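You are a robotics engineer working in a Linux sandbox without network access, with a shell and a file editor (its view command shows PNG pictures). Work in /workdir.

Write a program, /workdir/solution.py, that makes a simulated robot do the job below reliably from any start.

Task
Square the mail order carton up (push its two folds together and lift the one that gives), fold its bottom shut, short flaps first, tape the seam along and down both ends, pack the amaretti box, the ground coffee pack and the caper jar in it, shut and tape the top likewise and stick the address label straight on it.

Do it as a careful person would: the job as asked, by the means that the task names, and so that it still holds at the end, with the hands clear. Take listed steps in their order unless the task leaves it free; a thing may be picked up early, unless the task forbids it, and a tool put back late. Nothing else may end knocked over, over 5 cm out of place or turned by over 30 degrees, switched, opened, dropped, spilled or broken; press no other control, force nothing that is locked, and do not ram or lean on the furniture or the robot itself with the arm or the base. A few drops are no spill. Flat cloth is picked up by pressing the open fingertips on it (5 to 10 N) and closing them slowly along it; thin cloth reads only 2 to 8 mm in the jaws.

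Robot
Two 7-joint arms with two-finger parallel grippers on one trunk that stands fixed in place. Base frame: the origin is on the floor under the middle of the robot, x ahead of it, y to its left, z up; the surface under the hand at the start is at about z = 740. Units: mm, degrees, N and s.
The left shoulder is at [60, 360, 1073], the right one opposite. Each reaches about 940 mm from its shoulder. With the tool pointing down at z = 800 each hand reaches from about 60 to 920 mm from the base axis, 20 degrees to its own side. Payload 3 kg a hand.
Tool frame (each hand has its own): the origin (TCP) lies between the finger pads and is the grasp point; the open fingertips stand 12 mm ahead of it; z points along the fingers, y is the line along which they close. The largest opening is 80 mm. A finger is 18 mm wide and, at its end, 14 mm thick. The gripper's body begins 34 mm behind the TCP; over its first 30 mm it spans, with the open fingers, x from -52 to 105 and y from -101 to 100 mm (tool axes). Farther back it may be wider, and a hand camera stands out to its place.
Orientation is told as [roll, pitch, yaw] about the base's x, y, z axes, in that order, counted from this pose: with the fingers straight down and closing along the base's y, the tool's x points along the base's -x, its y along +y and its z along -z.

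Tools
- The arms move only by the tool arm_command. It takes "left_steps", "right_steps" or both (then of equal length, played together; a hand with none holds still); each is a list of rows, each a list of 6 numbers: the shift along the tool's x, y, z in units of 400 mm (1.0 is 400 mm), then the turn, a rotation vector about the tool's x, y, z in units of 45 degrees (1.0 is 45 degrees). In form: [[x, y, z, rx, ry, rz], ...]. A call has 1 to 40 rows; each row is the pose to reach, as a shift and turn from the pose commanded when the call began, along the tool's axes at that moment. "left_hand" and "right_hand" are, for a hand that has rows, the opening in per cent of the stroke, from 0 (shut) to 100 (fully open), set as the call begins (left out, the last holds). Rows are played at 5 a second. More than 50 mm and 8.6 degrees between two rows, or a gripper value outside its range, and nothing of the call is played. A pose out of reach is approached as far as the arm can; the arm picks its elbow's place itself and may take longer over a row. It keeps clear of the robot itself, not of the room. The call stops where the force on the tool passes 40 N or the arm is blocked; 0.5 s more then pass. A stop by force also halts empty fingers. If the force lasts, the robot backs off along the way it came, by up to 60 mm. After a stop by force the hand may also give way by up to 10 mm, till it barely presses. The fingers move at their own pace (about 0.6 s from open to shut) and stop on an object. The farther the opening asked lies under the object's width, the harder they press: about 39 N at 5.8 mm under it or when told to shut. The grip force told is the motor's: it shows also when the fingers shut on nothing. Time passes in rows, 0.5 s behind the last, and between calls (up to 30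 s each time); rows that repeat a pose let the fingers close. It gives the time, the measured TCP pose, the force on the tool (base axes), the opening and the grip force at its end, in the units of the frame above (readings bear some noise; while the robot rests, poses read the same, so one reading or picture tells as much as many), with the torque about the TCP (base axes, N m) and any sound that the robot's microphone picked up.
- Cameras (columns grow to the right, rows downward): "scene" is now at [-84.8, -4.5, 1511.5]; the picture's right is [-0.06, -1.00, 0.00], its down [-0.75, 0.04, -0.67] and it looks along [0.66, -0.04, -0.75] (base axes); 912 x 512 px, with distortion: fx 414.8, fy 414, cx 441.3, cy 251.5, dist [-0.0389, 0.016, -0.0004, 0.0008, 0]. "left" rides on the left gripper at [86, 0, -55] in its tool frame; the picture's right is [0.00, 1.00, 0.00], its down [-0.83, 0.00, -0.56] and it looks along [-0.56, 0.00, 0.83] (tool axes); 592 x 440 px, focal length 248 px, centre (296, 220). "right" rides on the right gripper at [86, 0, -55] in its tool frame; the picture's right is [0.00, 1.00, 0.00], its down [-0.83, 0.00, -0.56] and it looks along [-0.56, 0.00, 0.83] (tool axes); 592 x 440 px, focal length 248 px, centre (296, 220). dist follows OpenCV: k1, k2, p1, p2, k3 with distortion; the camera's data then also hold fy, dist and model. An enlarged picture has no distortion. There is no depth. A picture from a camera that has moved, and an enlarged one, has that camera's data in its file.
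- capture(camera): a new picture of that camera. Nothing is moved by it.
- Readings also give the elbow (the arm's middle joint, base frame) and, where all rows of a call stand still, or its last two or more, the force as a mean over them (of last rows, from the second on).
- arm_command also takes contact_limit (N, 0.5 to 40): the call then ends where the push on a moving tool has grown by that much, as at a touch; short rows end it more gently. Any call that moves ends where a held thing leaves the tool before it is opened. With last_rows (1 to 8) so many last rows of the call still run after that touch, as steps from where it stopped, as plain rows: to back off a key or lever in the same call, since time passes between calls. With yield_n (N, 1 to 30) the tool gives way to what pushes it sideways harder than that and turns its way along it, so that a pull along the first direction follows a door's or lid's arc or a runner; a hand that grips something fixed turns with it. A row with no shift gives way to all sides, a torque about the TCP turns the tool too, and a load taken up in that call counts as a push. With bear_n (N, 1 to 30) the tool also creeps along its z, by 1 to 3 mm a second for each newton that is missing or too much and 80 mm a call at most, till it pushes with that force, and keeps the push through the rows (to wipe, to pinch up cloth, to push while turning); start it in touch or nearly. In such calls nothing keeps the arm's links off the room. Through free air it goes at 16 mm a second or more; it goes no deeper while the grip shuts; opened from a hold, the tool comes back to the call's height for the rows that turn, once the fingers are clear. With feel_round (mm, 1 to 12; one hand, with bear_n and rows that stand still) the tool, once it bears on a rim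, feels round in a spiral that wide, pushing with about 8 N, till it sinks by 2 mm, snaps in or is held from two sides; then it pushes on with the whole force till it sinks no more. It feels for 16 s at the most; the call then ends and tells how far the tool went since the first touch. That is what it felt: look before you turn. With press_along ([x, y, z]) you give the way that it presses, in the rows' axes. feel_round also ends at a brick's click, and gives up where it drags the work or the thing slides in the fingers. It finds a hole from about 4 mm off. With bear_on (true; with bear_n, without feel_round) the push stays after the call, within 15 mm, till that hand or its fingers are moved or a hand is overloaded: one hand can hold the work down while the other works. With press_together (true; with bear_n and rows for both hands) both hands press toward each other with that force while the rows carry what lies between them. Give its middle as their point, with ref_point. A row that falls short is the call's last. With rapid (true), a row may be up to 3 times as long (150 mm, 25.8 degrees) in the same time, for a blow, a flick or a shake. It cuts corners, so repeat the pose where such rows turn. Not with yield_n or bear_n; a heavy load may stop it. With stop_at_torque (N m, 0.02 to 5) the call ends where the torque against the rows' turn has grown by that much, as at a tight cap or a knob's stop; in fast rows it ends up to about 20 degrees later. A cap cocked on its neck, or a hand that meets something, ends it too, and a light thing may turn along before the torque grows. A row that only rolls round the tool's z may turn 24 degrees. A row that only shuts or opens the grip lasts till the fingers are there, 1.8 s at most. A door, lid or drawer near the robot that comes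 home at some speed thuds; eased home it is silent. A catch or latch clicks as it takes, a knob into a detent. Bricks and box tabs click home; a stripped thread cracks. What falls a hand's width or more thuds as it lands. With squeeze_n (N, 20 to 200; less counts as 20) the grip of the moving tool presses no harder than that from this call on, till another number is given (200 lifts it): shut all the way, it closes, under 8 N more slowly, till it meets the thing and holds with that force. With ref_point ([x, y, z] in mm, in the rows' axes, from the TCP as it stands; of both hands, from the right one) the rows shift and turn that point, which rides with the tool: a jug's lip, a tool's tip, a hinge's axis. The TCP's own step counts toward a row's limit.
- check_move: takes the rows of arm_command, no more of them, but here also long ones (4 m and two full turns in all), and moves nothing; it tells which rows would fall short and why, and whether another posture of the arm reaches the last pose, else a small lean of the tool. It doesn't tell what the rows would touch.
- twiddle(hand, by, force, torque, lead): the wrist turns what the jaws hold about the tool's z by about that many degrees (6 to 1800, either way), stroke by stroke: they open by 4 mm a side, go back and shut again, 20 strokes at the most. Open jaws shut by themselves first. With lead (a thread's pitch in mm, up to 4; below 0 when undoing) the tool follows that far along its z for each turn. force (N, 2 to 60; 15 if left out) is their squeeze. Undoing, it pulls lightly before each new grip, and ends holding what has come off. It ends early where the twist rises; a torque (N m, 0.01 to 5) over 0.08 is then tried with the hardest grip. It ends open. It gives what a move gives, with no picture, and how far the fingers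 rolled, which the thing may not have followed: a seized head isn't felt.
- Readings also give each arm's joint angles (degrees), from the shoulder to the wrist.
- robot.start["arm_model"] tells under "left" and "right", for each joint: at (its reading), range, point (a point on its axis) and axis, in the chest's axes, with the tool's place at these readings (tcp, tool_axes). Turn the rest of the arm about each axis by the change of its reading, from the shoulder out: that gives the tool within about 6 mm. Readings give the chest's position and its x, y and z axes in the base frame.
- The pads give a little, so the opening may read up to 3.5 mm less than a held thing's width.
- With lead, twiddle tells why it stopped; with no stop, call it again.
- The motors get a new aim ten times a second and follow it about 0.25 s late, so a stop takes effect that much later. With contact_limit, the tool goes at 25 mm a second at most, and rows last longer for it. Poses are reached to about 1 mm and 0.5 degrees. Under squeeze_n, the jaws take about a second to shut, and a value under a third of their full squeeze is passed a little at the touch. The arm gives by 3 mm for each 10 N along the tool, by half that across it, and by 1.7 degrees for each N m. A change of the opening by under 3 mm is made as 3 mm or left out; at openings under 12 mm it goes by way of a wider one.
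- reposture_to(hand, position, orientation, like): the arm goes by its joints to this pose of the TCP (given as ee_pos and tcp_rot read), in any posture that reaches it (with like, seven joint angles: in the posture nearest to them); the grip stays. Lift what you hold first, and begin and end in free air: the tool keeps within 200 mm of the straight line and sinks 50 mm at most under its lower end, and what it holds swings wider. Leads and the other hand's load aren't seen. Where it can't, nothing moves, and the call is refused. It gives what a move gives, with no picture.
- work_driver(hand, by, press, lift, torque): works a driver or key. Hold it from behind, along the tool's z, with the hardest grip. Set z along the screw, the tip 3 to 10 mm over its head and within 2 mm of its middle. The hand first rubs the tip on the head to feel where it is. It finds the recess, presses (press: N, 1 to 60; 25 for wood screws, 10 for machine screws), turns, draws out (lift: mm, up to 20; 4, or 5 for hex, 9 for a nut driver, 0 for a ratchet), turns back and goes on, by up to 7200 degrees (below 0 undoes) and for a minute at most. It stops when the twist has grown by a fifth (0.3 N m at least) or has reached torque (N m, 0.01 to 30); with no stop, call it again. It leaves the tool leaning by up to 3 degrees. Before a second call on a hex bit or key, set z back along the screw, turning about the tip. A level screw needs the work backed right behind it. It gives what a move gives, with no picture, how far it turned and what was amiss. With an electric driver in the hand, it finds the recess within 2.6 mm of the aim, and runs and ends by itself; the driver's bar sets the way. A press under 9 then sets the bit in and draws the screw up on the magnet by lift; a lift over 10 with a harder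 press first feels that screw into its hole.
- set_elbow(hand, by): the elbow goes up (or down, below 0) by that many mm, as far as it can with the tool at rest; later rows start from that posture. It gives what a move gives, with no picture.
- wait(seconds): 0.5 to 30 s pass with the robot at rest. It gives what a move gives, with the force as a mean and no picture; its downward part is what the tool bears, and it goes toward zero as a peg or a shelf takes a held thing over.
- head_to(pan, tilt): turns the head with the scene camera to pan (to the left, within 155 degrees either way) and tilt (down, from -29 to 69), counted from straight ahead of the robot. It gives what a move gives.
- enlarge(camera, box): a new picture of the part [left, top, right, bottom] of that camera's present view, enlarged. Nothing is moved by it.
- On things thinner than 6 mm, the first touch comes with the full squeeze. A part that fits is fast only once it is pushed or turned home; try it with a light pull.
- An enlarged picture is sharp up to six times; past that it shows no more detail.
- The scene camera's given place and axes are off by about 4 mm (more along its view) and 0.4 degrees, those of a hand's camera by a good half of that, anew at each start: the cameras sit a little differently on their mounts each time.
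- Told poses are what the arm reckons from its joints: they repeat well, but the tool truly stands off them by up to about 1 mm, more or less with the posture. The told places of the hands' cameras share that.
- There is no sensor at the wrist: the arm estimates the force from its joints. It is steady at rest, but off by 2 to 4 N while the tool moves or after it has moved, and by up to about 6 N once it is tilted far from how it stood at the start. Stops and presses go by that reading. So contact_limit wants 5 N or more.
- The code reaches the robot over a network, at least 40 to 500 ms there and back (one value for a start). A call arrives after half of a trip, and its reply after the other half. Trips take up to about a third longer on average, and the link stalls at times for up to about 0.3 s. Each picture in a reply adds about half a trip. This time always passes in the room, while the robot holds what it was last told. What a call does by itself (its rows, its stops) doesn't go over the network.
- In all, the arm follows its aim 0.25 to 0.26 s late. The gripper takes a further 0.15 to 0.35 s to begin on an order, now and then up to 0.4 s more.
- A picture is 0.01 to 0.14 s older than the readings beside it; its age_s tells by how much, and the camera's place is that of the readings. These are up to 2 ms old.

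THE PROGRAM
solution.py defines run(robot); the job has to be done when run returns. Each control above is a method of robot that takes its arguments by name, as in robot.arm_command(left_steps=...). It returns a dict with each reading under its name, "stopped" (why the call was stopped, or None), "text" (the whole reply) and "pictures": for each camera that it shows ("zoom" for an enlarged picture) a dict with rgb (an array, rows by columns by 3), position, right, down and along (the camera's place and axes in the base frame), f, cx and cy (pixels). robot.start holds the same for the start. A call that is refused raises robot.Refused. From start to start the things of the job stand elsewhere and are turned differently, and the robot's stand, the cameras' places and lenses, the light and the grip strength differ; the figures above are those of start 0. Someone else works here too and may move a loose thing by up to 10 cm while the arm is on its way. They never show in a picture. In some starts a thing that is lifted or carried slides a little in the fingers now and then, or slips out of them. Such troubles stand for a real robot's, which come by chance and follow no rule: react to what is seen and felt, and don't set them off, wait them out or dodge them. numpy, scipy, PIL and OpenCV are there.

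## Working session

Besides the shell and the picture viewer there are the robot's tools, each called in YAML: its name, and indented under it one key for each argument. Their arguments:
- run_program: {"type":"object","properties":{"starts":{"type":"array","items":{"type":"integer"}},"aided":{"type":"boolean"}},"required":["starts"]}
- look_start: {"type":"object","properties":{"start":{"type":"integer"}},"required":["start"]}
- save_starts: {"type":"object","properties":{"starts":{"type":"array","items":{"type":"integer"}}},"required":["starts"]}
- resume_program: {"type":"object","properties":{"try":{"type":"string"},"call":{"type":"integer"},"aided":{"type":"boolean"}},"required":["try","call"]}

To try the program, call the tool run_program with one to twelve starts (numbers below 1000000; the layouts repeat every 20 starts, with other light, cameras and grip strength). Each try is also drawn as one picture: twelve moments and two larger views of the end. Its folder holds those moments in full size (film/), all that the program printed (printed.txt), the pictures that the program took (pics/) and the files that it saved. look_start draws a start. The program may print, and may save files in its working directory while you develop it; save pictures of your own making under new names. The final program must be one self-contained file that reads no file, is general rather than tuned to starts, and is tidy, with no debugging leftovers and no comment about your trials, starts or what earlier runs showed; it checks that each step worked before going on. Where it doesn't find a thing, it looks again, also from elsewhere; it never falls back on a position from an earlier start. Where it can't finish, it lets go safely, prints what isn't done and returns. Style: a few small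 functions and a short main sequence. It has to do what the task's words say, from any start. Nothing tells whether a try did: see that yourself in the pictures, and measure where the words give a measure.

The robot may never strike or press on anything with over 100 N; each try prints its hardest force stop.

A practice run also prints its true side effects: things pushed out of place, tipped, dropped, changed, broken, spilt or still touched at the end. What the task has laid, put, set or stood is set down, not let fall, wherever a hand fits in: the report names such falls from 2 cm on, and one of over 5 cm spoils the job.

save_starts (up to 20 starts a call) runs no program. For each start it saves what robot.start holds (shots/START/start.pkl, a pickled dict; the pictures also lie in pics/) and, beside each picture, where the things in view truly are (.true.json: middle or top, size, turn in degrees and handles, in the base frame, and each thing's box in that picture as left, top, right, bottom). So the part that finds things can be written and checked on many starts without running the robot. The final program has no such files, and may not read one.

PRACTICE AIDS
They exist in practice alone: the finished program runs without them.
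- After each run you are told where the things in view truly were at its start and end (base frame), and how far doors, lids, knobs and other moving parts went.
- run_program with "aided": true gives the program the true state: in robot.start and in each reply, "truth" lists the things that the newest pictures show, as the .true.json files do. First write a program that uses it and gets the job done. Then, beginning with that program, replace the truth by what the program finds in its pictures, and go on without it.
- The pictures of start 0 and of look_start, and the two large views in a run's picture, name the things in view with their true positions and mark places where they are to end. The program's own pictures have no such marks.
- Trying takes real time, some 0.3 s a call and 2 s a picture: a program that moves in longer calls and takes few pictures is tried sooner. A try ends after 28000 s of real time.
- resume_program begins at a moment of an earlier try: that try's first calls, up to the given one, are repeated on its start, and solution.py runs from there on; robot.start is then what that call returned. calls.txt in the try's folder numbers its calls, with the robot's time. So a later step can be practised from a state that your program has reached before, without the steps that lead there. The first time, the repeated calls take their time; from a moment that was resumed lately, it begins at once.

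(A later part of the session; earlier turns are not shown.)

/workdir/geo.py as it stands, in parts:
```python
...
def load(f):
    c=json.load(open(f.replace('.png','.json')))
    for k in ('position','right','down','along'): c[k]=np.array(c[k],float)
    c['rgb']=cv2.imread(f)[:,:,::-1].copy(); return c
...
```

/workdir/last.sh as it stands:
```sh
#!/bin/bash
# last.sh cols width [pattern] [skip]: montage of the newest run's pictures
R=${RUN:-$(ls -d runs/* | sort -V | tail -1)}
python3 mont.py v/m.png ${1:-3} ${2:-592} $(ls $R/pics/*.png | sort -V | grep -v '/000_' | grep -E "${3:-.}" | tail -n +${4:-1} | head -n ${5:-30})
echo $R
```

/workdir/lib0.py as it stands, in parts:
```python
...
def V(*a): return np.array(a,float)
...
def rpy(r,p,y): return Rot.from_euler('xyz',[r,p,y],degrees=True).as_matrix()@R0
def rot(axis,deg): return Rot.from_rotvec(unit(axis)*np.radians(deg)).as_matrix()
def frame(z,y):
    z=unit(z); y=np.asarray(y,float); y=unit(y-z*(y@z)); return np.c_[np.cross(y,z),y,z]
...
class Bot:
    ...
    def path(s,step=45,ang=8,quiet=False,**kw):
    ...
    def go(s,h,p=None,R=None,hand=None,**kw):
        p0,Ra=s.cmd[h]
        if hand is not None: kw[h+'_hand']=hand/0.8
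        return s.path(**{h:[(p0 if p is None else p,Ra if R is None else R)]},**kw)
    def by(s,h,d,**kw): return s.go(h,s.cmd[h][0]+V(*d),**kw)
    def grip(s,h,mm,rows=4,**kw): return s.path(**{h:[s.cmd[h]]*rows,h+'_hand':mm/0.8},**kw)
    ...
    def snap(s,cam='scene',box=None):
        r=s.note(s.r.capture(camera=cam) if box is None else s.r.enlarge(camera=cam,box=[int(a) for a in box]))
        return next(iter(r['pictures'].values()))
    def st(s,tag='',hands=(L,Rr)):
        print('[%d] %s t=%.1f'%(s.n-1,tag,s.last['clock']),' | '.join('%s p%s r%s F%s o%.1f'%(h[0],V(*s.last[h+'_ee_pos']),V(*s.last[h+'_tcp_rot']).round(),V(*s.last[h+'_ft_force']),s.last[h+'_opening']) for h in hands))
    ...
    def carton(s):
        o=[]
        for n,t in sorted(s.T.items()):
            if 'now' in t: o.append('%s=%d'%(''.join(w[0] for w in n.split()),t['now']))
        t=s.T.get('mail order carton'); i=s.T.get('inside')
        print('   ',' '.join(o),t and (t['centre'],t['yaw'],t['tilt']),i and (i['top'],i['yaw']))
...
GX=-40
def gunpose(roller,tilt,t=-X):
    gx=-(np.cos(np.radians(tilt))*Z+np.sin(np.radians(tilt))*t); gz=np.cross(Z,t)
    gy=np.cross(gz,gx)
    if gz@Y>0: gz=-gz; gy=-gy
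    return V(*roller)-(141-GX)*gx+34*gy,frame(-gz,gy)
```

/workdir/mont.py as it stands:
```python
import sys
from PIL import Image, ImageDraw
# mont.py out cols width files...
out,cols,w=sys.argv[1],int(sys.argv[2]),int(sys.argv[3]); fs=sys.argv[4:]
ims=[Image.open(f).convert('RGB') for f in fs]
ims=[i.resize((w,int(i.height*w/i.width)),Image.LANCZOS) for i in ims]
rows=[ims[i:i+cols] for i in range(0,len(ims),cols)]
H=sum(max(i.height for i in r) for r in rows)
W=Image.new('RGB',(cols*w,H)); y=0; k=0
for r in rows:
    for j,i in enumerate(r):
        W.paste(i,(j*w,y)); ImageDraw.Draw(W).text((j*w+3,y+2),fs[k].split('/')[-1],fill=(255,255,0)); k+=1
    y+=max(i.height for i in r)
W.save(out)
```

View /workdir/v/m.png

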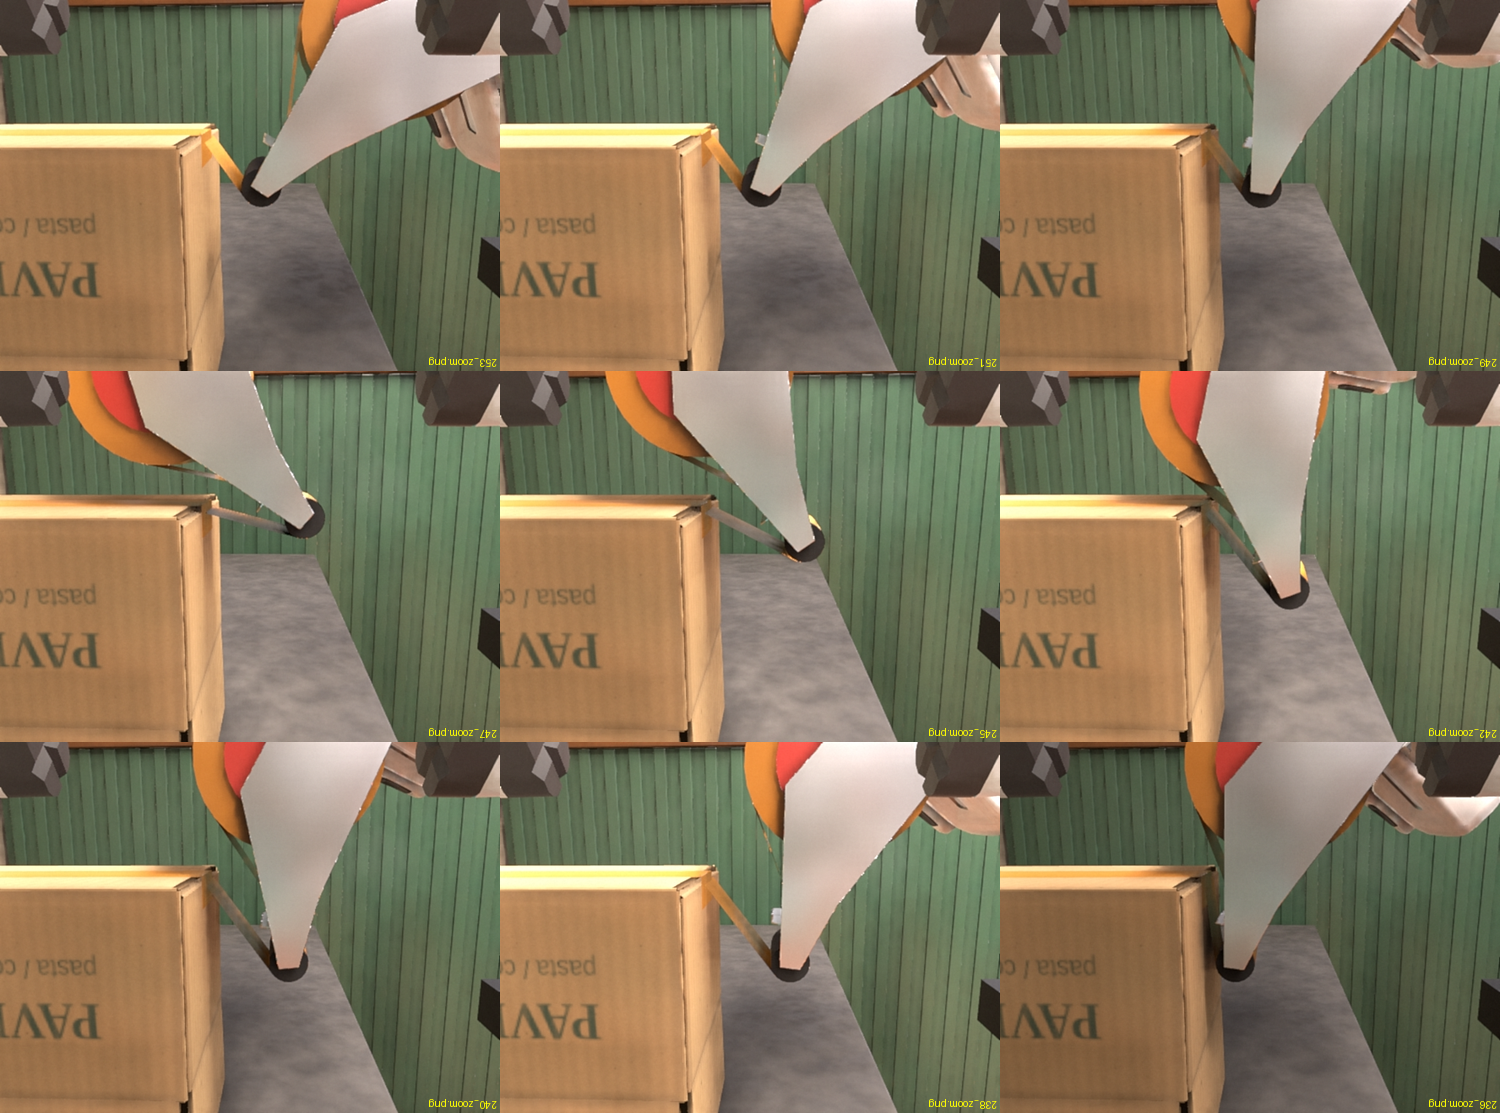

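```bash
cd /workdir
cat lib0.py - > solution.py <<'E'
def run(robot):
    b=Bot(robot)
    def look(tag='',box=None):
        b.st(tag,[Rr]); b.snap('scene',(390,150,540,290)); g=b.T['red tape gun']; print('   T',b.last['right_ft_torque'],g['centre'],g['yaw'],b.T['inside']['top'],b.T['inside']['yaw'])
    c=V(624,-127,929.3)
    b.cmd[Rr]=gunpose(c+(-121,0,-9),15)
    b.path(right=[gunpose(c+(l,0,z),t) for l,z,t in [(-118,-9,15),(-118,-13,25),(-117.5,-18,35),(-117,-25,44)]],step=4,ang=3); look('tilt')
    b.go(Rr,*gunpose(c+(-117,0,-50),44),step=5); look('down')
    for t in (36,30,24):
        a=np.radians(t); d=max(12,25*np.cos(a)-13*np.sin(a))
        b.go(Rr,*gunpose(c+(-105-d,0,-50),t),step=4,ang=2); look('t%d'%t)
    b.by(Rr,(-20,0,0),step=4); look('off')
    b.by(Rr,(-10,-70,20),step=10); look('off')
E
```

```text
(no output)
```

resume_program:
  try: "028_start9"
  call: 181
  aided: true

```text
start 9: the program ran to its end; ended at 272 s after 14 calls; force stops 0; side effects: parcel back bottom is still touched; parcel gun is still touched; picture: runs/030_start9/film.png
truly, at the start (base frame, mm): mail order carton middle [560.0, -135.0, 742.0], turned -90.0 degrees; amaretti box middle [468.0, 77.0, 765.0], turned 88.0 degrees; mail order carton inside top [510.0, -135.0, 818.0], turned -90.0 degrees; ground coffee pack middle [444.0, 243.0, 762.0], turned -133.0 degrees; caper jar middle [576.0, 191.0, 770.0], turned 104.0 degrees; address label middle [665.0, 150.0, 815.0], turned -90.0 degrees; label feeder middle [691.0, 150.0, 777.0], turned -90.0 degrees; mail order carton back bottom flap middle [466.0, -285.0, 751.0], turned to 0.0 degrees (shut 90.0, open 0.0); mail order carton back wall middle [560.0, -285.0, 751.0],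 turned to 178.0 degrees (shut 90.0, open 0.0); mail order carton front bottom flap middle [466.0, -135.0, 742.0], turned to 0.0 degrees (shut 90.0, open 0.0); mail order carton left bottom flap middle [470.0, -100.0, 748.0], turned to 0.0 degrees (shut 90.0, open 0.0); mail order carton left wall middle [560.0, -100.0, 748.0], turned to 2.0 degrees (shut 90.0, open 0.0); mail order carton back top flap middle [654.0, -285.0, 751.0], turned to 0.0 degrees (shut 90.0, open 0.0); mail order carton front top flap middle [654.0, -135.0, 742.0], turned to 0.0 degrees (shut 90.0, open 0.0); mail order carton left top flap middle [650.0, -100.0, 748.0], turned to 0.0 degrees (shut 90.0, open 0.0)
truly, at the end (base frame, mm): mail order carton middle [629.0, -203.0, 871.0], turned 1.0 degrees; amaretti box middle [467.0, 81.0, 765.0], turned 89.0 degrees; mail order carton inside top [628.0, -126.0, 921.0], turned 1.0 degrees; ground coffee pack middle [444.0, 243.0, 762.0], turned -133.0 degrees; caper jar middle [576.0, 191.0, 770.0], turned 104.0 degrees; address label middle [665.0, 150.0, 815.0], turned -90.0 degrees; mail order carton back bottom flap middle [628.0, -88.0, 927.0], turned to 90.6 degrees (shut 90.0, open 0.0); red tape gun middle [461.0, -197.0, 1046.0], turned 0.0 degrees; mail order carton right bottom flap middle [702.0, -125.0, 918.0], turned to 98.6 degrees (shut 90.0, open 0.0); mail order carton back wall middle [627.0, -49.0, 871.0], turned to 90.3 degrees (shut 90.0, open 0.0); mail order carton front bottom flap middle [628.0, -165.0, 927.0], turned to 90.6 degrees (shut 90.0, open 0.0); mail order carton left bottom flap middle [553.0, -128.0, 915.0], turned to 102.3 degrees (shut 90.0, open 0.0); mail order carton right wall middle [740.0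, -124.0, 871.0], turned to 89.7 degrees (shut 90.0, open 0.0); mail order carton left wall middle [516.0, -128.0, 871.0], turned to 89.7 degrees (shut 90.0, open 0.0); mail order carton back top flap middle [627.0, -50.0, 778.0], turned to 0.7 degrees (shut 90.0, open 0.0); mail order carton right top flap middle [739.0, -124.0, 782.0], turned to 1.1 degrees (shut 90.0, open 0.0)
truly, parts that move: mail order carton back bottom flap turns from 90 (shut) to 0 (open) degrees: 0 at the start, 0 to 90.6 on the way, 90.6 at the end; mail order carton back wall turns from 90 (shut) to 0 (open) degrees: 178 at the start, 90.3 to 178 on the way, 90.3 at the end; mail order carton front bottom flap turns from 90 (shut) to 0 (open) degrees: 0 at the start, 0 to 90.6 on the way, 90.6 at the end; mail order carton left bottom flap turns from 90 (shut) to 0 (open) degrees: 0 at the start, 0 to 102.3 on the way, 102.3 at the end; mail order carton left wall turns from 90 (shut) to 0 (open) degrees: 2 at the start, 2 to 89.7 on the way, 89.7 at the end; mail order carton back top flap turns from 90 (shut) to 0 (open) degrees: 0 at the start, 0 to 1 on the way, 0.7 at the end; mail order carton front top flap turns from 90 (shut) to 0 (open) degrees: 0 at the start, 0 to 0 on the way, 0 at the end; mail order carton left top flap turns from 90 (shut) to 0 (open) degrees: 0 at the start, 0 to 0 on the way, 0 at the end
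[1] tilt t=259.5 r p[ 405.6 -127.2 1057.6] r[90. 47.  0.] F[-8.6 -0.3 -1.2] o22.5
   T [0.03, 0.67, -0.61] [445.0, -127.0, 1038.0] 0.0 [625.0, -127.0, 921.0] 0.0
[3] down t=261.3 r p[ 406.2 -127.2 1031.8] r[90. 47.  0.] F[-6.   1.6 -6. ] o22.2
   T [-0.01, 0.6, -0.41] [446.0, -127.0, 1013.0] 0.0 [628.0, -126.0, 921.0] 1.0
[5] t36 t=263.6 r p[ 426.9 -127.1 1044.5] r[89. 56.  0.] F[-9.9  2.1 -3.8] o22.2
   T [-0.11, 0.85, -0.64] [464.0, -127.0, 1020.0] 0.0 [628.0, -126.0, 921.0] 1.0
[7] t30 t=265.4 r p[ 441.4 -126.9 1053.4] r[90. 62.  1.] F[-15.4   2.1   1.5] o22.2
   T [-0.09, 0.98, -0.65] [475.0, -126.0, 1025.0] 0.0 [628.0, -126.0, 921.0] 1.0
[9] t24 t=267.2 r p[ 457.5 -126.2 1060.1] r[90. 68.  1.] F[-14.5   1.7   4.9] o22.5
   T [-0.07, 0.91, -0.65] [487.0, -126.0, 1028.0] 1.0 [628.0, -126.0, 921.0] 1.0
[11] off t=269.0 r p[ 440.5 -127.  1057.7] r[90. 66.  0.] F[-2.1 -0.2 -3.8] o22.5
   T [-0.1, 0.25, -0.45] [471.0, -127.0, 1026.0] 0.0 [628.0, -126.0, 921.0] 1.0
[13] off t=271.4 r p[ 429.9 -196.9 1078.1] r[90. 66.  0.] F[-1.   1.8 -4. ] o22.5
   T [-0.18, 0.26, -0.27] [461.0, -197.0, 1047.0] 0.0 [628.0, -126.0, 921.0] 1.0
```

```bash
cd /workdir && ./last.sh 3 500 'zoom' 6
```

```text
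runs/030_start9
```

View /workdir/v/m.png

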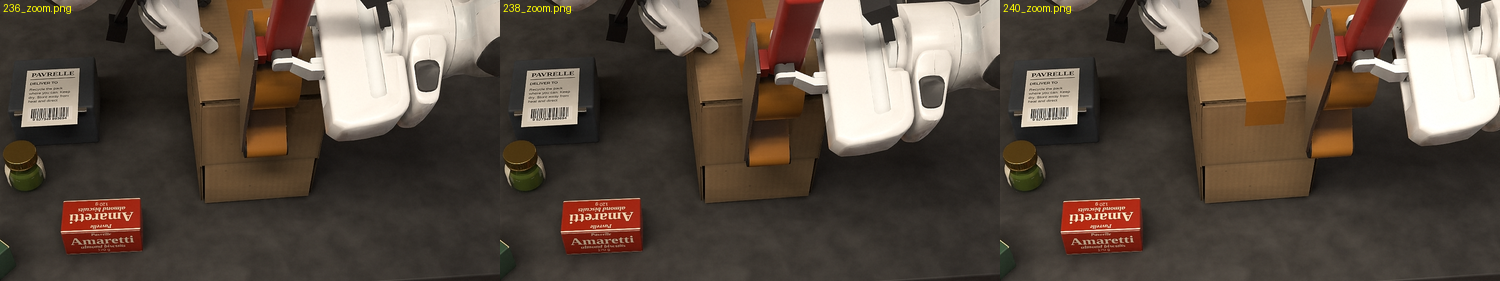

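```bash
cd /workdir
cat > lay.py <<'E'
import json,glob,numpy as np,cv2
S=0.42
def px(x,y): return int((450-y)*S),int((1150-x)*S)
tiles=[]
for s in range(20):
    T={}
    for f in glob.glob(f'shots/{s}/pics/*.true.json'):
        for t in json.load(open(f))['things']: T[t['name']]=t
    try: T.update(json.load(open(f'runs/013_start{s}/truth.json')))
    except Exception: pass
    im=np.full((int(900*S),int(1200*S),3),255,np.uint8)
    for x in range(300,1101,100): cv2.line(im,px(x,450),px(x,-750),(225,225,225))
    for y in range(-700,401,100): cv2.line(im,px(250,y),px(1150,y),(225,225,225) if y else (150,150,150))
    def rect(c,a,b,yaw,col,off=0):
        e=np.array([np.cos(np.radians(yaw)),np.sin(np.radians(yaw))]); n=np.array([-e[1],e[0]]); c=np.array(c[:2])+off*e
        cv2.polylines(im,[np.array([px(*(c+i*a/2*e+j*b/2*n)) for i,j in [(1,1),(1,-1),(-1,-1),(-1,1)]])],True,col,2)
    for n,col in [('amaretti box',(0,0,255)),('ground coffee pack',(0,150,0)),('caper jar',(0,200,200)),('label feeder',(80,80,80)),('address label',(200,0,200)),('red tape gun',(0,100,255)),('carton leaflet',(255,0,0))]:
        if n in T: rect(T[n]['centre'],*T[n]['size'][:2],T[n]['yaw'],col)
    t=T['mail order carton']; rect(t['centre'],370,262,t['yaw'],(50,110,160),75)
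    rect((625,-127),228,157,0,(255,200,100))
    cv2.putText(im,str(s),(5,20),0,.7,(0,0,0),2); tiles.append(im)
cv2.imwrite('v/lay.png',np.vstack([np.hstack(tiles[i:i+4]) for i in range(0,20,4)]))
E
python3 lay.py
```

```text
Traceback (most recent call last):
  File "/workdir/lay.py", line 19, in <module>
    t=T['mail order carton']; rect(t['centre'],370,262,t['yaw'],(50,110,160),75)
      ~^^^^^^^^^^^^^^^^^^^^^
KeyError: 'mail order carton'
```

View /workdir/v/lay.png

```text
The path /workdir/v/lay.png does not exist. Please provide a valid path.
```

```bash
cd /workdir && python3 - <<'E'
import json,glob
for s in range(20):
    T={}
    for f in glob.glob(f'shots/{s}/pics/*.true.json'):
        for t in json.load(open(f))['things']: T[t['name']]=t
    print(s,[k.replace('mail order carton','C') for k in T if 'flap' not in k and 'wall' not in k], len(T))
E
sed -i "s/    t=T\['mail order carton'\]; rect(t\['centre'\],370,262,t\['yaw'\],(50,110,160),75)/    t=T.get('mail order carton')\n    if t: rect(t['centre'],370,262,t['yaw'],(50,110,160),75)/" lay.py && python3 lay.py
```

```text
0 ['amaretti box', 'C inside', 'ground coffee pack', 'caper jar', 'address label', 'label feeder', 'red tape gun'] 16
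1 ['C', 'amaretti box', 'C inside', 'ground coffee pack', 'caper jar', 'address label', 'label feeder'] 15
2 ['C', 'amaretti box', 'C inside', 'ground coffee pack', 'caper jar', 'address label', 'label feeder'] 16
3 ['C', 'amaretti box', 'C inside', 'ground coffee pack', 'caper jar', 'address label', 'label feeder'] 15
4 ['C', 'amaretti box', 'C inside', 'ground coffee pack', 'caper jar', 'address label', 'label feeder', 'red tape gun'] 16
5 ['C', 'amaretti box', 'C inside', 'ground coffee pack', 'caper jar', 'address label', 'label feeder', 'carton leaflet'] 16
6 ['C', 'amaretti box', 'C inside', 'ground coffee pack', 'caper jar', 'address label', 'label feeder'] 16
7 ['C', 'amaretti box', 'C inside', 'ground coffee pack', 'caper jar', 'address label', 'label feeder'] 15
8 ['C', 'amaretti box', 'C inside', 'ground coffee pack', 'caper jar', 'address label', 'label feeder'] 15
9 ['C', 'amaretti box', 'C inside', 'ground coffee pack', 'caper jar', 'address label', 'label feeder'] 15
10 ['C', 'amaretti box', 'C inside', 'ground coffee pack', 'caper jar', 'address label', 'carton leaflet', 'label feeder'] 16
11 ['C', 'amaretti box', 'C inside', 'ground coffee pack', 'caper jar', 'address label', 'label feeder'] 12
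12 ['C', 'amaretti box', 'C inside', 'ground coffee pack', 'caper jar', 'address label', 'label feeder', 'red tape gun'] 15
13 ['C', 'amaretti box', 'C inside', 'ground coffee pack', 'caper jar', 'address label', 'label feeder', 'red tape gun'] 15
14 ['C', 'amaretti box', 'C inside', 'ground coffee pack', 'caper jar', 'address label', 'label feeder', 'carton leaflet'] 16
15 ['C', 'amaretti box', 'C inside', 'ground coffee pack', 'caper jar', 'address label', 'label feeder'] 16
16 ['C', 'amaretti box', 'C inside', 'ground coffee pack', 'caper jar', 'address label', 'label feeder', 'red tape gun'] 16
17 ['C', 'amaretti box', 'C inside', 'ground coffee pack', 'caper jar', 'address label', 'label feeder', 'red tape gun'] 16
18 ['C', 'amaretti box', 'C inside', 'ground coffee pack', 'caper jar', 'address label', 'label feeder', 'red tape gun'] 16
19 ['C', 'amaretti box', 'C inside', 'ground coffee pack', 'caper jar', 'address label', 'label feeder'] 15
```

View /workdir/v/lay.png

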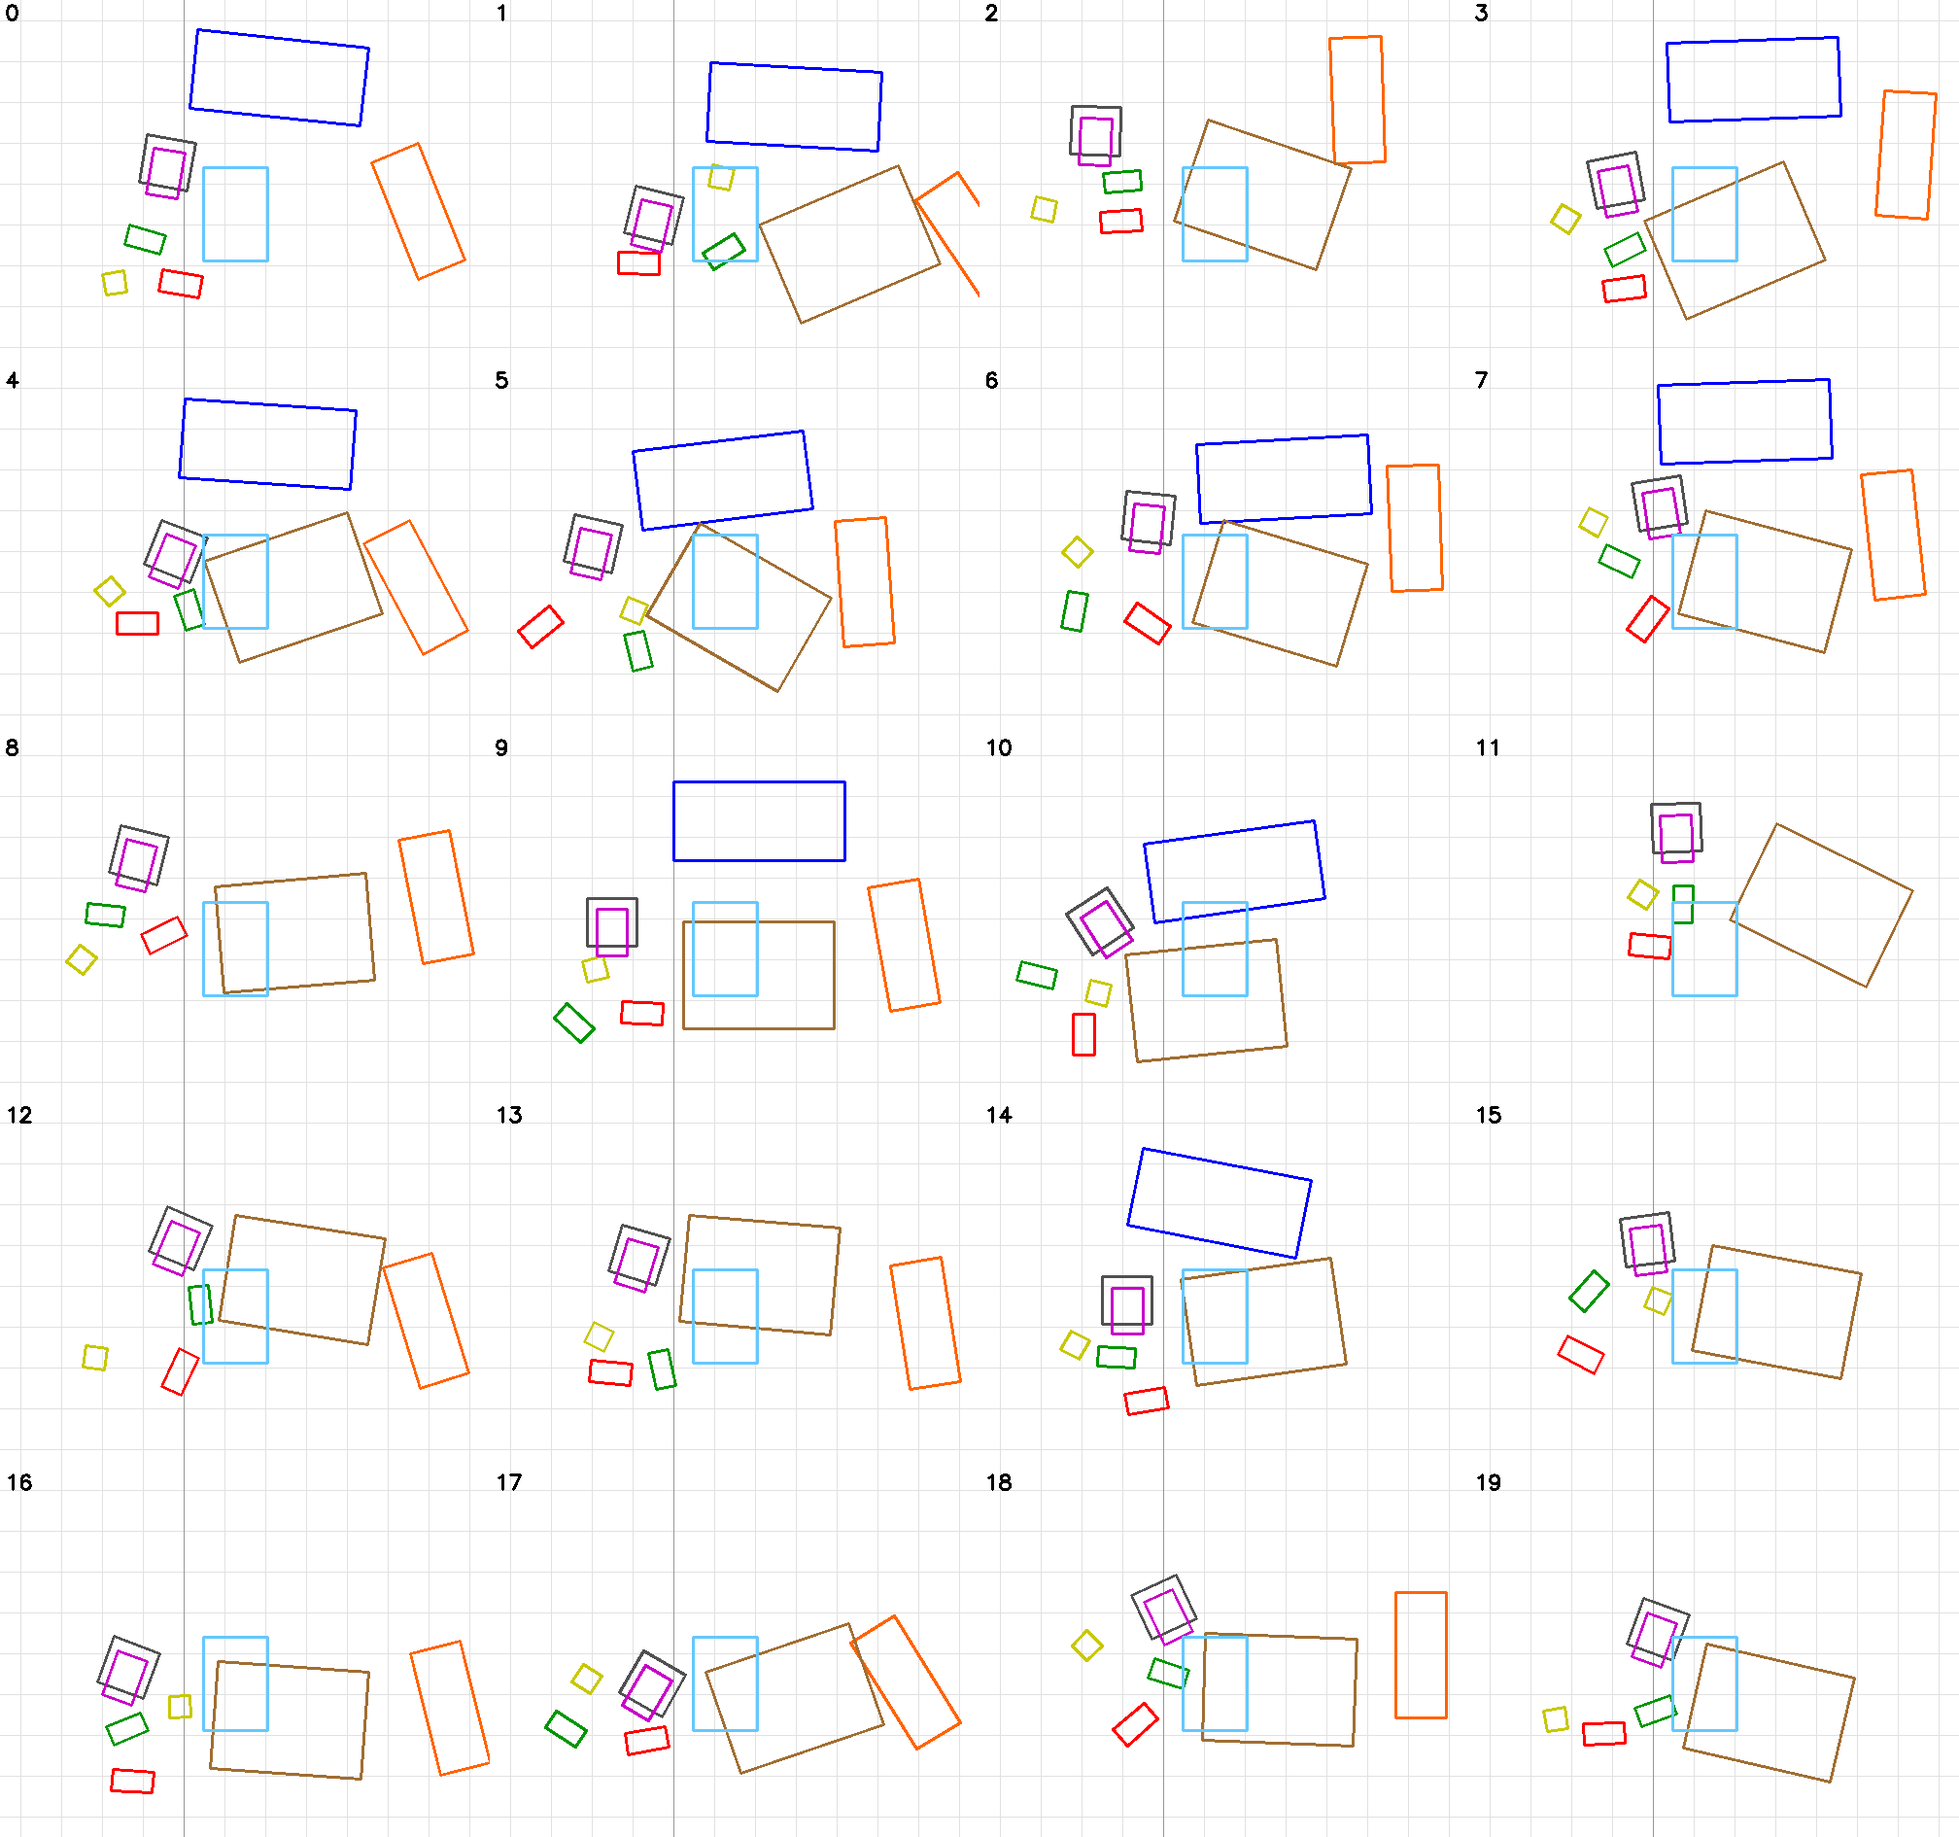

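```bash
cd /workdir && cat >> lib0.py <<'E'
class Box:
    """c: middle at table level; el: seam direction (away from robot); es: left"""
    def __init__(s,c,yaw):
        s.c=V(c[0],c[1],740); s.yaw=(yaw+90)%180-90; s.R=rot(Z,s.yaw); s.el,s.es=s.R[:,0],s.R[:,1]
    def at(s,l,t,z): return s.c+l*s.el+t*s.es+z*Z
    def side(s,sg,t,z,l=0,tilt=40):
        zt=-np.cos(np.radians(tilt))*Z-np.sin(np.radians(tilt))*sg*s.es
        return s.at(l,sg*t,z)-12*zt,frame(zt,sg*s.el)
def tbox(b):
    b.snap('scene',(330,110,610,330)); t=b.T['inside']; return Box(t['top'],t['yaw'])
SG={L:1,Rr:-1}
def both(b,f,pts,**kw): return b.path(**{h:[f(SG[h],*p) for p in pts] for h in SG},**kw)
def quarter(b,B,g,h0,h1,look):
    g=V(*g)
    def P(sg,a,gap,lift):
        T=rot(B.es,a); a_=np.radians(a); M=B.at(0,0,h0*np.cos(a_)+h1*np.sin(a_)+lift)
        _,R=B.side(sg,0,0,tilt=50); R=T@rot(B.es,-45)@R
        return M+T@B.R@(g+(0,sg*(78.3+15+gap),0)),R
    both(b,P,[(0,60,90)],left_hand=50,right_hand=50); both(b,P,[(0,40,0),(0,8,0)],step=20); both(b,P,[(0,-3.5,0)],step=3); look('squeeze')
    both(b,P,[(0,-3.5,12)],step=4); both(b,P,[(a,-3.5,12) for a in range(5,91,5)],step=20); look('turned')
    both(b,P,[(90,-3.5,1)],step=3); both(b,P,[(90,10,1)],step=5); both(b,P,[(90,50,20),(90,60,90)],step=25); look('down')
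E
cat lib0.py - > solution.py <<'E'
def run(robot):
    b=Bot(robot)
    def look(tag=''): b.st(tag); b.snap('scene',(330,110,610,330)); b.carton()
    b.by(L,(0,20,30),step=8); b.by(L,(0,100,60))
    b.by(Rr,(0,-150,30))
    g={'centre':(634,-566,769),'yaw':10}; R=rpy(0,0,g['yaw']); gx=-R[:,0]; gy=R[:,1]
    p=V(*g['centre'])+GX*gx-16*gy
    b.go(Rr,p+250*Z,R); b.go(Rr,p+30*Z); b.go(Rr,p+1*Z,step=4); b.st('gun'); b.grip(Rr,52); b.by(Rr,(0,0,60),step=15); b.by(Rr,(0,0,200))
    B=tbox(b); b.go(Rr,*B.side(-1,180,280))
    quarter(b,B,(-40,0,55),94.7,114,look)
    quarter(b,B,(12.5,0,36),114,94.7,look)
E
```

```text
(no output)
```

resume_program:
  try: "030_start9"
  call: 195
  aided: true

```text
start 9: the program ran to its end; ended at 324 s after 33 calls; force stops 2, the hardest at 57 N; side effects: none; picture: runs/031_start9/film.png
truly, at the start (base frame, mm): mail order carton middle [560.0, -135.0, 742.0], turned -90.0 degrees; amaretti box middle [468.0, 77.0, 765.0], turned 88.0 degrees; mail order carton inside top [510.0, -135.0, 818.0], turned -90.0 degrees; ground coffee pack middle [444.0, 243.0, 762.0], turned -133.0 degrees; caper jar middle [576.0, 191.0, 770.0], turned 104.0 degrees; address label middle [665.0, 150.0, 815.0], turned -90.0 degrees; label feeder middle [691.0, 150.0, 777.0], turned -90.0 degrees; mail order carton back bottom flap middle [466.0, -285.0, 751.0], turned to 0.0 degrees (shut 90.0, open 0.0); mail order carton back wall middle [560.0, -285.0, 751.0], turned to 178.0 degrees (shut 90.0, open 0.0); mail order carton front bottom flap middle [466.0, -135.0, 742.0], turned to 0.0 degrees (shut 90.0, open 0.0); mail order carton left bottom flap middle [470.0, -100.0, 748.0], turned to 0.0 degrees (shut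 90.0, open 0.0); mail order carton left wall middle [560.0, -100.0, 748.0], turned to 2.0 degrees (shut 90.0, open 0.0); mail order carton back top flap middle [654.0, -285.0, 751.0], turned to 0.0 degrees (shut 90.0, open 0.0); mail order carton front top flap middle [654.0, -135.0, 742.0], turned to 0.0 degrees (shut 90.0, open 0.0); mail order carton left top flap middle [650.0, -100.0, 748.0], turned to 0.0 degrees (shut 90.0, open 0.0)
truly, at the end (base frame, mm): mail order carton middle [634.0, -200.0, 871.0], turned 2.0 degrees; amaretti box middle [467.0, 81.0, 765.0], turned 89.0 degrees; mail order carton inside top [632.0, -123.0, 921.0], turned 2.0 degrees; ground coffee pack middle [444.0, 243.0, 762.0], turned -133.0 degrees; caper jar middle [576.0, 191.0, 770.0], turned 104.0 degrees; address label middle [665.0, 151.0, 815.0], turned -90.0 degrees; mail order carton back wall middle [630.0, -46.0, 871.0], turned to 90.3 degrees (shut 90.0, open 0.0); mail order carton front top flap middle [634.0, -199.0, 778.0], turned to 0.6 degrees (shut 90.0, open 0.0); mail order carton back top flap middle [630.0, -46.0, 778.0], turned to -0.3 degrees (shut 90.0, open 0.0); mail order carton back bottom flap middle [631.0, -84.0, 927.0], turned to 90.6 degrees (shut 90.0, open 0.0); mail order carton right wall middle [744.0, -119.0, 871.0], turned to 89.7 degrees (shut 90.0, open 0.0); mail order carton front bottom flap middle [633.0, -162.0, 927.0], turned to 90.6 degrees (shut 90.0, open 0.0); mail order carton right top flap middle [743.0, -119.0, 782.0], turned to 1.1 degrees (shut 90.0, open 0.0); mail order carton left bottom flap middle [557.0, -126.0, 915.0], turned to 102.0 degrees (shut 90.0, open 0.0); mail order carton left wall middle [520.0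, -127.0, 871.0], turned to 89.7 degrees (shut 90.0, open 0.0); mail order carton left top flap middle [519.0, -127.0, 782.0], turned to -1.3 degrees (shut 90.0, open 0.0)
truly, parts that move: mail order carton back bottom flap turns from 90 (shut) to 0 (open) degrees: 0 at the start, 0 to 90.6 on the way, 90.6 at the end; mail order carton back wall turns from 90 (shut) to 0 (open) degrees: 178 at the start, 90.3 to 178 on the way, 90.3 at the end; mail order carton front bottom flap turns from 90 (shut) to 0 (open) degrees: 0 at the start, 0 to 90.6 on the way, 90.6 at the end; mail order carton left bottom flap turns from 90 (shut) to 0 (open) degrees: 0 at the start, 0 to 102.3 on the way, 102 at the end; mail order carton left wall turns from 90 (shut) to 0 (open) degrees: 2 at the start, 2 to 89.7 on the way, 89.7 at the end; mail order carton back top flap turns from 90 (shut) to 0 (open) degrees: 0 at the start, -0.3 to 1.4 on the way, -0.3 at the end; mail order carton front top flap turns from 90 (shut) to 0 (open) degrees: 0 at the start, 0 to 0.9 on the way, 0.6 at the end; mail order carton left top flap turns from 90 (shut) to 0 (open) degrees: 0 at the start, -1.3 to 0 on the way, -1.3 at the end
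 l p[ 654.3   52.2 1027.5] r[ -0. -40. -90.] F[0.3 1.  1.6] o80.1 | r p[ 597.8 -589.1  770.8] r[-0. -1. 10.] F[0.1 1.6 0.7] o21.9
[14] squeeze t=297.2 l p[582.3 -26.8 885.9] r[  57.  -33. -130.] F[ 0.5  3.4 -1.3] o39.9 | r p[ 588.8 -214.3  889.8] r[-57. -33. 131.] F[-2.4  1.5  0.3] o39.9
    bbf=90 btf=1 bw=90 fbf=90 ftf=0 lbf=102 ltf=-1 lw=89 rbf=98 rw=89 ([626.0, -197.0, 871.0], 0.0, 90) ([626.0, -120.0, 921.0], 0.0)
[17] turned t=302.9 l p[676.9 -26.2 901.6] r[-57. -32. -50.] F[-0.1  2.9  0.7] o39.9 | r p[ 683.4 -213.5  905.6] r[ 57. -33.  51.] F[-1.3  0.1 -1. ] o39.9
    bbf=90 btf=1 bw=90 fbf=90 ftf=0 lbf=102 ltf=-1 lw=89 rbf=98 rw=89 ([630.0, -197.0, 871.0], 1.0, 90) ([629.0, -121.0, 921.0], 1.0)
[21] down t=307.4 l p[676.3  37.  979.7] r[-57. -32. -50.] F[0.9 1.3 0.3] o39.9 | r p[ 684.4 -276.7  983.2] r[ 57. -33.  51.] F[-2.5  0.8 -2.6] o39.9
    bbf=90 btf=1 bw=90 fbf=90 ftf=0 lbf=102 ltf=-1 lw=89 rbf=98 rw=89 ([630.0, -197.0, 871.0], 1.0, 90) ([629.0, -121.0, 921.0], 1.0)
[25] squeeze t=314.2 l p[634.3 -26.  885.8] r[  57.  -33. -130.] F[0.6 3.2 0.2] o39.9 | r p[ 641.2 -214.1  889.6] r[-57. -33. 131.] F[-1.2  0.2  1.3] o39.9
    bbf=90 btf=1 bw=90 fbf=90 ftf=0 lbf=102 ltf=-1 lw=89 rbf=98 rw=89 ([630.0, -197.0, 871.0], 1.0, 90) ([629.0, -121.0, 921.0], 1.0)
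[28] turned t=319.8 l p[662.2 -25.9 842.4] r[-54. -29. -52.] F[ 8.7 -1.  27.7] o39.9 | r p[ 664.9 -214.2  834.3] r[ 57. -33.  51.] F[-2.4 -0.3  0.8] o39.9
    bbf=90 btf=0 bw=90 fbf=90 ftf=0 lbf=102 ltf=-1 lw=89 rbf=98 rw=89 ([633.0, -198.0, 871.0], 1.0, 90) ([631.0, -121.0, 921.0], 1.0)
  resync left [661.4 -33.6 823.2] [663.4 -24.1 837.1] 7.8
  resync right [ 664.6 -213.2  823.2] [ 665.1 -213.1  824.9] 0.1
  [30] stopped in row 4 (left hand): the force on the tool passed its limit at 42 N (the readings are from after the stop); the commanded pose is now the measured one
  resync left [661.2 -20.1 823.2] [665.  -25.1 842.6] 4.6
  resync left [660.3  29.9 912.2] [664.5 -23.5 844.2] 5.5
  resync right [ 665.7 -276.6  912.2] [ 664.4 -231.2  825.4] 0.2
  [32] stopped in row 2 (left hand): the force on the tool passed its limit at 57 N (the readings are from after the stop); the commanded pose is now the measured one
[32] down t=323.7 l p[664.5 -23.5 844.2] r[-54. -28. -52.] F[-0.6  0.3  0.6] o39.9 | r p[ 664.4 -231.2  825.4] r[ 57. -33.  51.] F[-2.5 -1.  -0.8] o39.9
    bbf=90 btf=0 bw=90 fbf=90 ftf=0 lbf=102 ltf=-1 lw=89 rbf=98 rw=89 ([634.0, -200.0, 871.0], 2.0, 90) ([632.0, -123.0, 921.0], 2.0)
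```

```bash
cd /workdir && ./last.sh 3 500 'zoom' 3
```

```text
runs/031_start9
```

View /workdir/v/m.png

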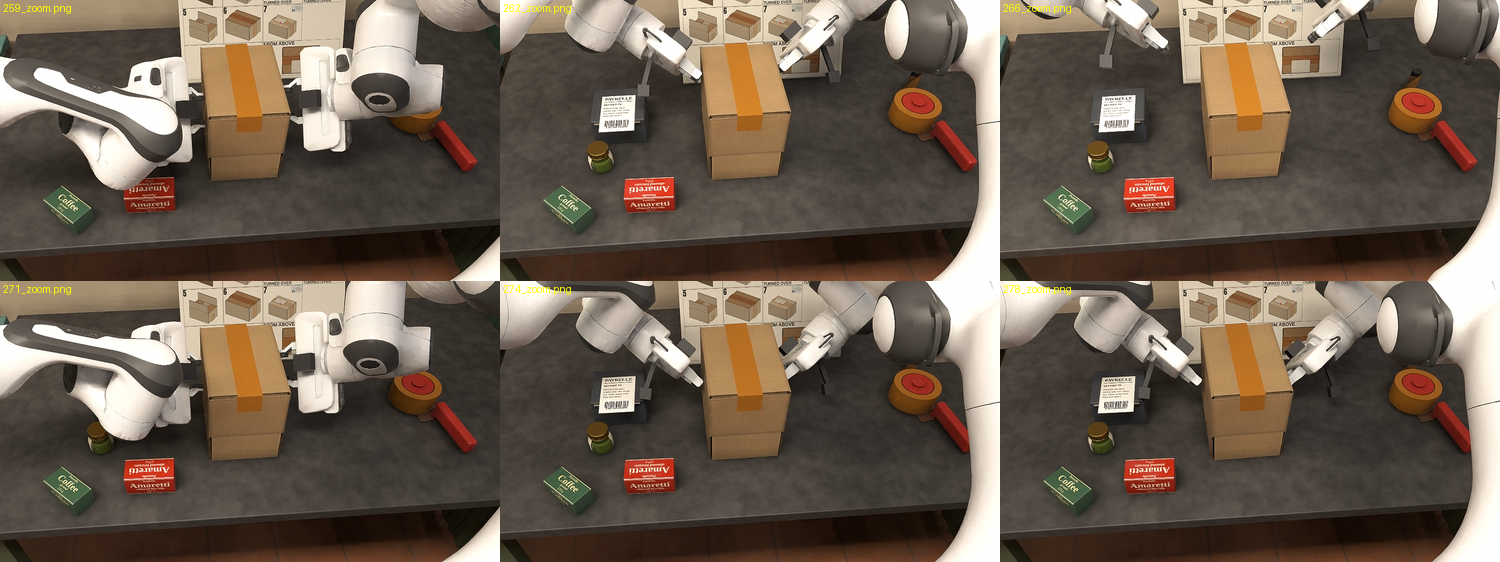

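```bash
cd /workdir && python3 - <<'E'
s=open('lib0.py').read()
s=s.replace("_,R=B.side(sg,0,0,tilt=50); R=T@rot(B.es,-45)@R","_,R=B.side(sg,0,0,tilt=45); R=T@rot(B.es,-60)@R")
open('lib0.py','w').write(s)
E
cat lib0.py - > solution.py <<'E'
def run(robot):
    b=Bot(robot)
    def look(tag=''): b.st(tag); b.snap('scene',(330,110,610,330)); b.carton()
    B=tbox(b)
    quarter(b,B,(-40,0,62),94.7,114,look)
    quarter(b,B,(-23,0,45),114,94.7,look)
E
```

```text
(no output)
```

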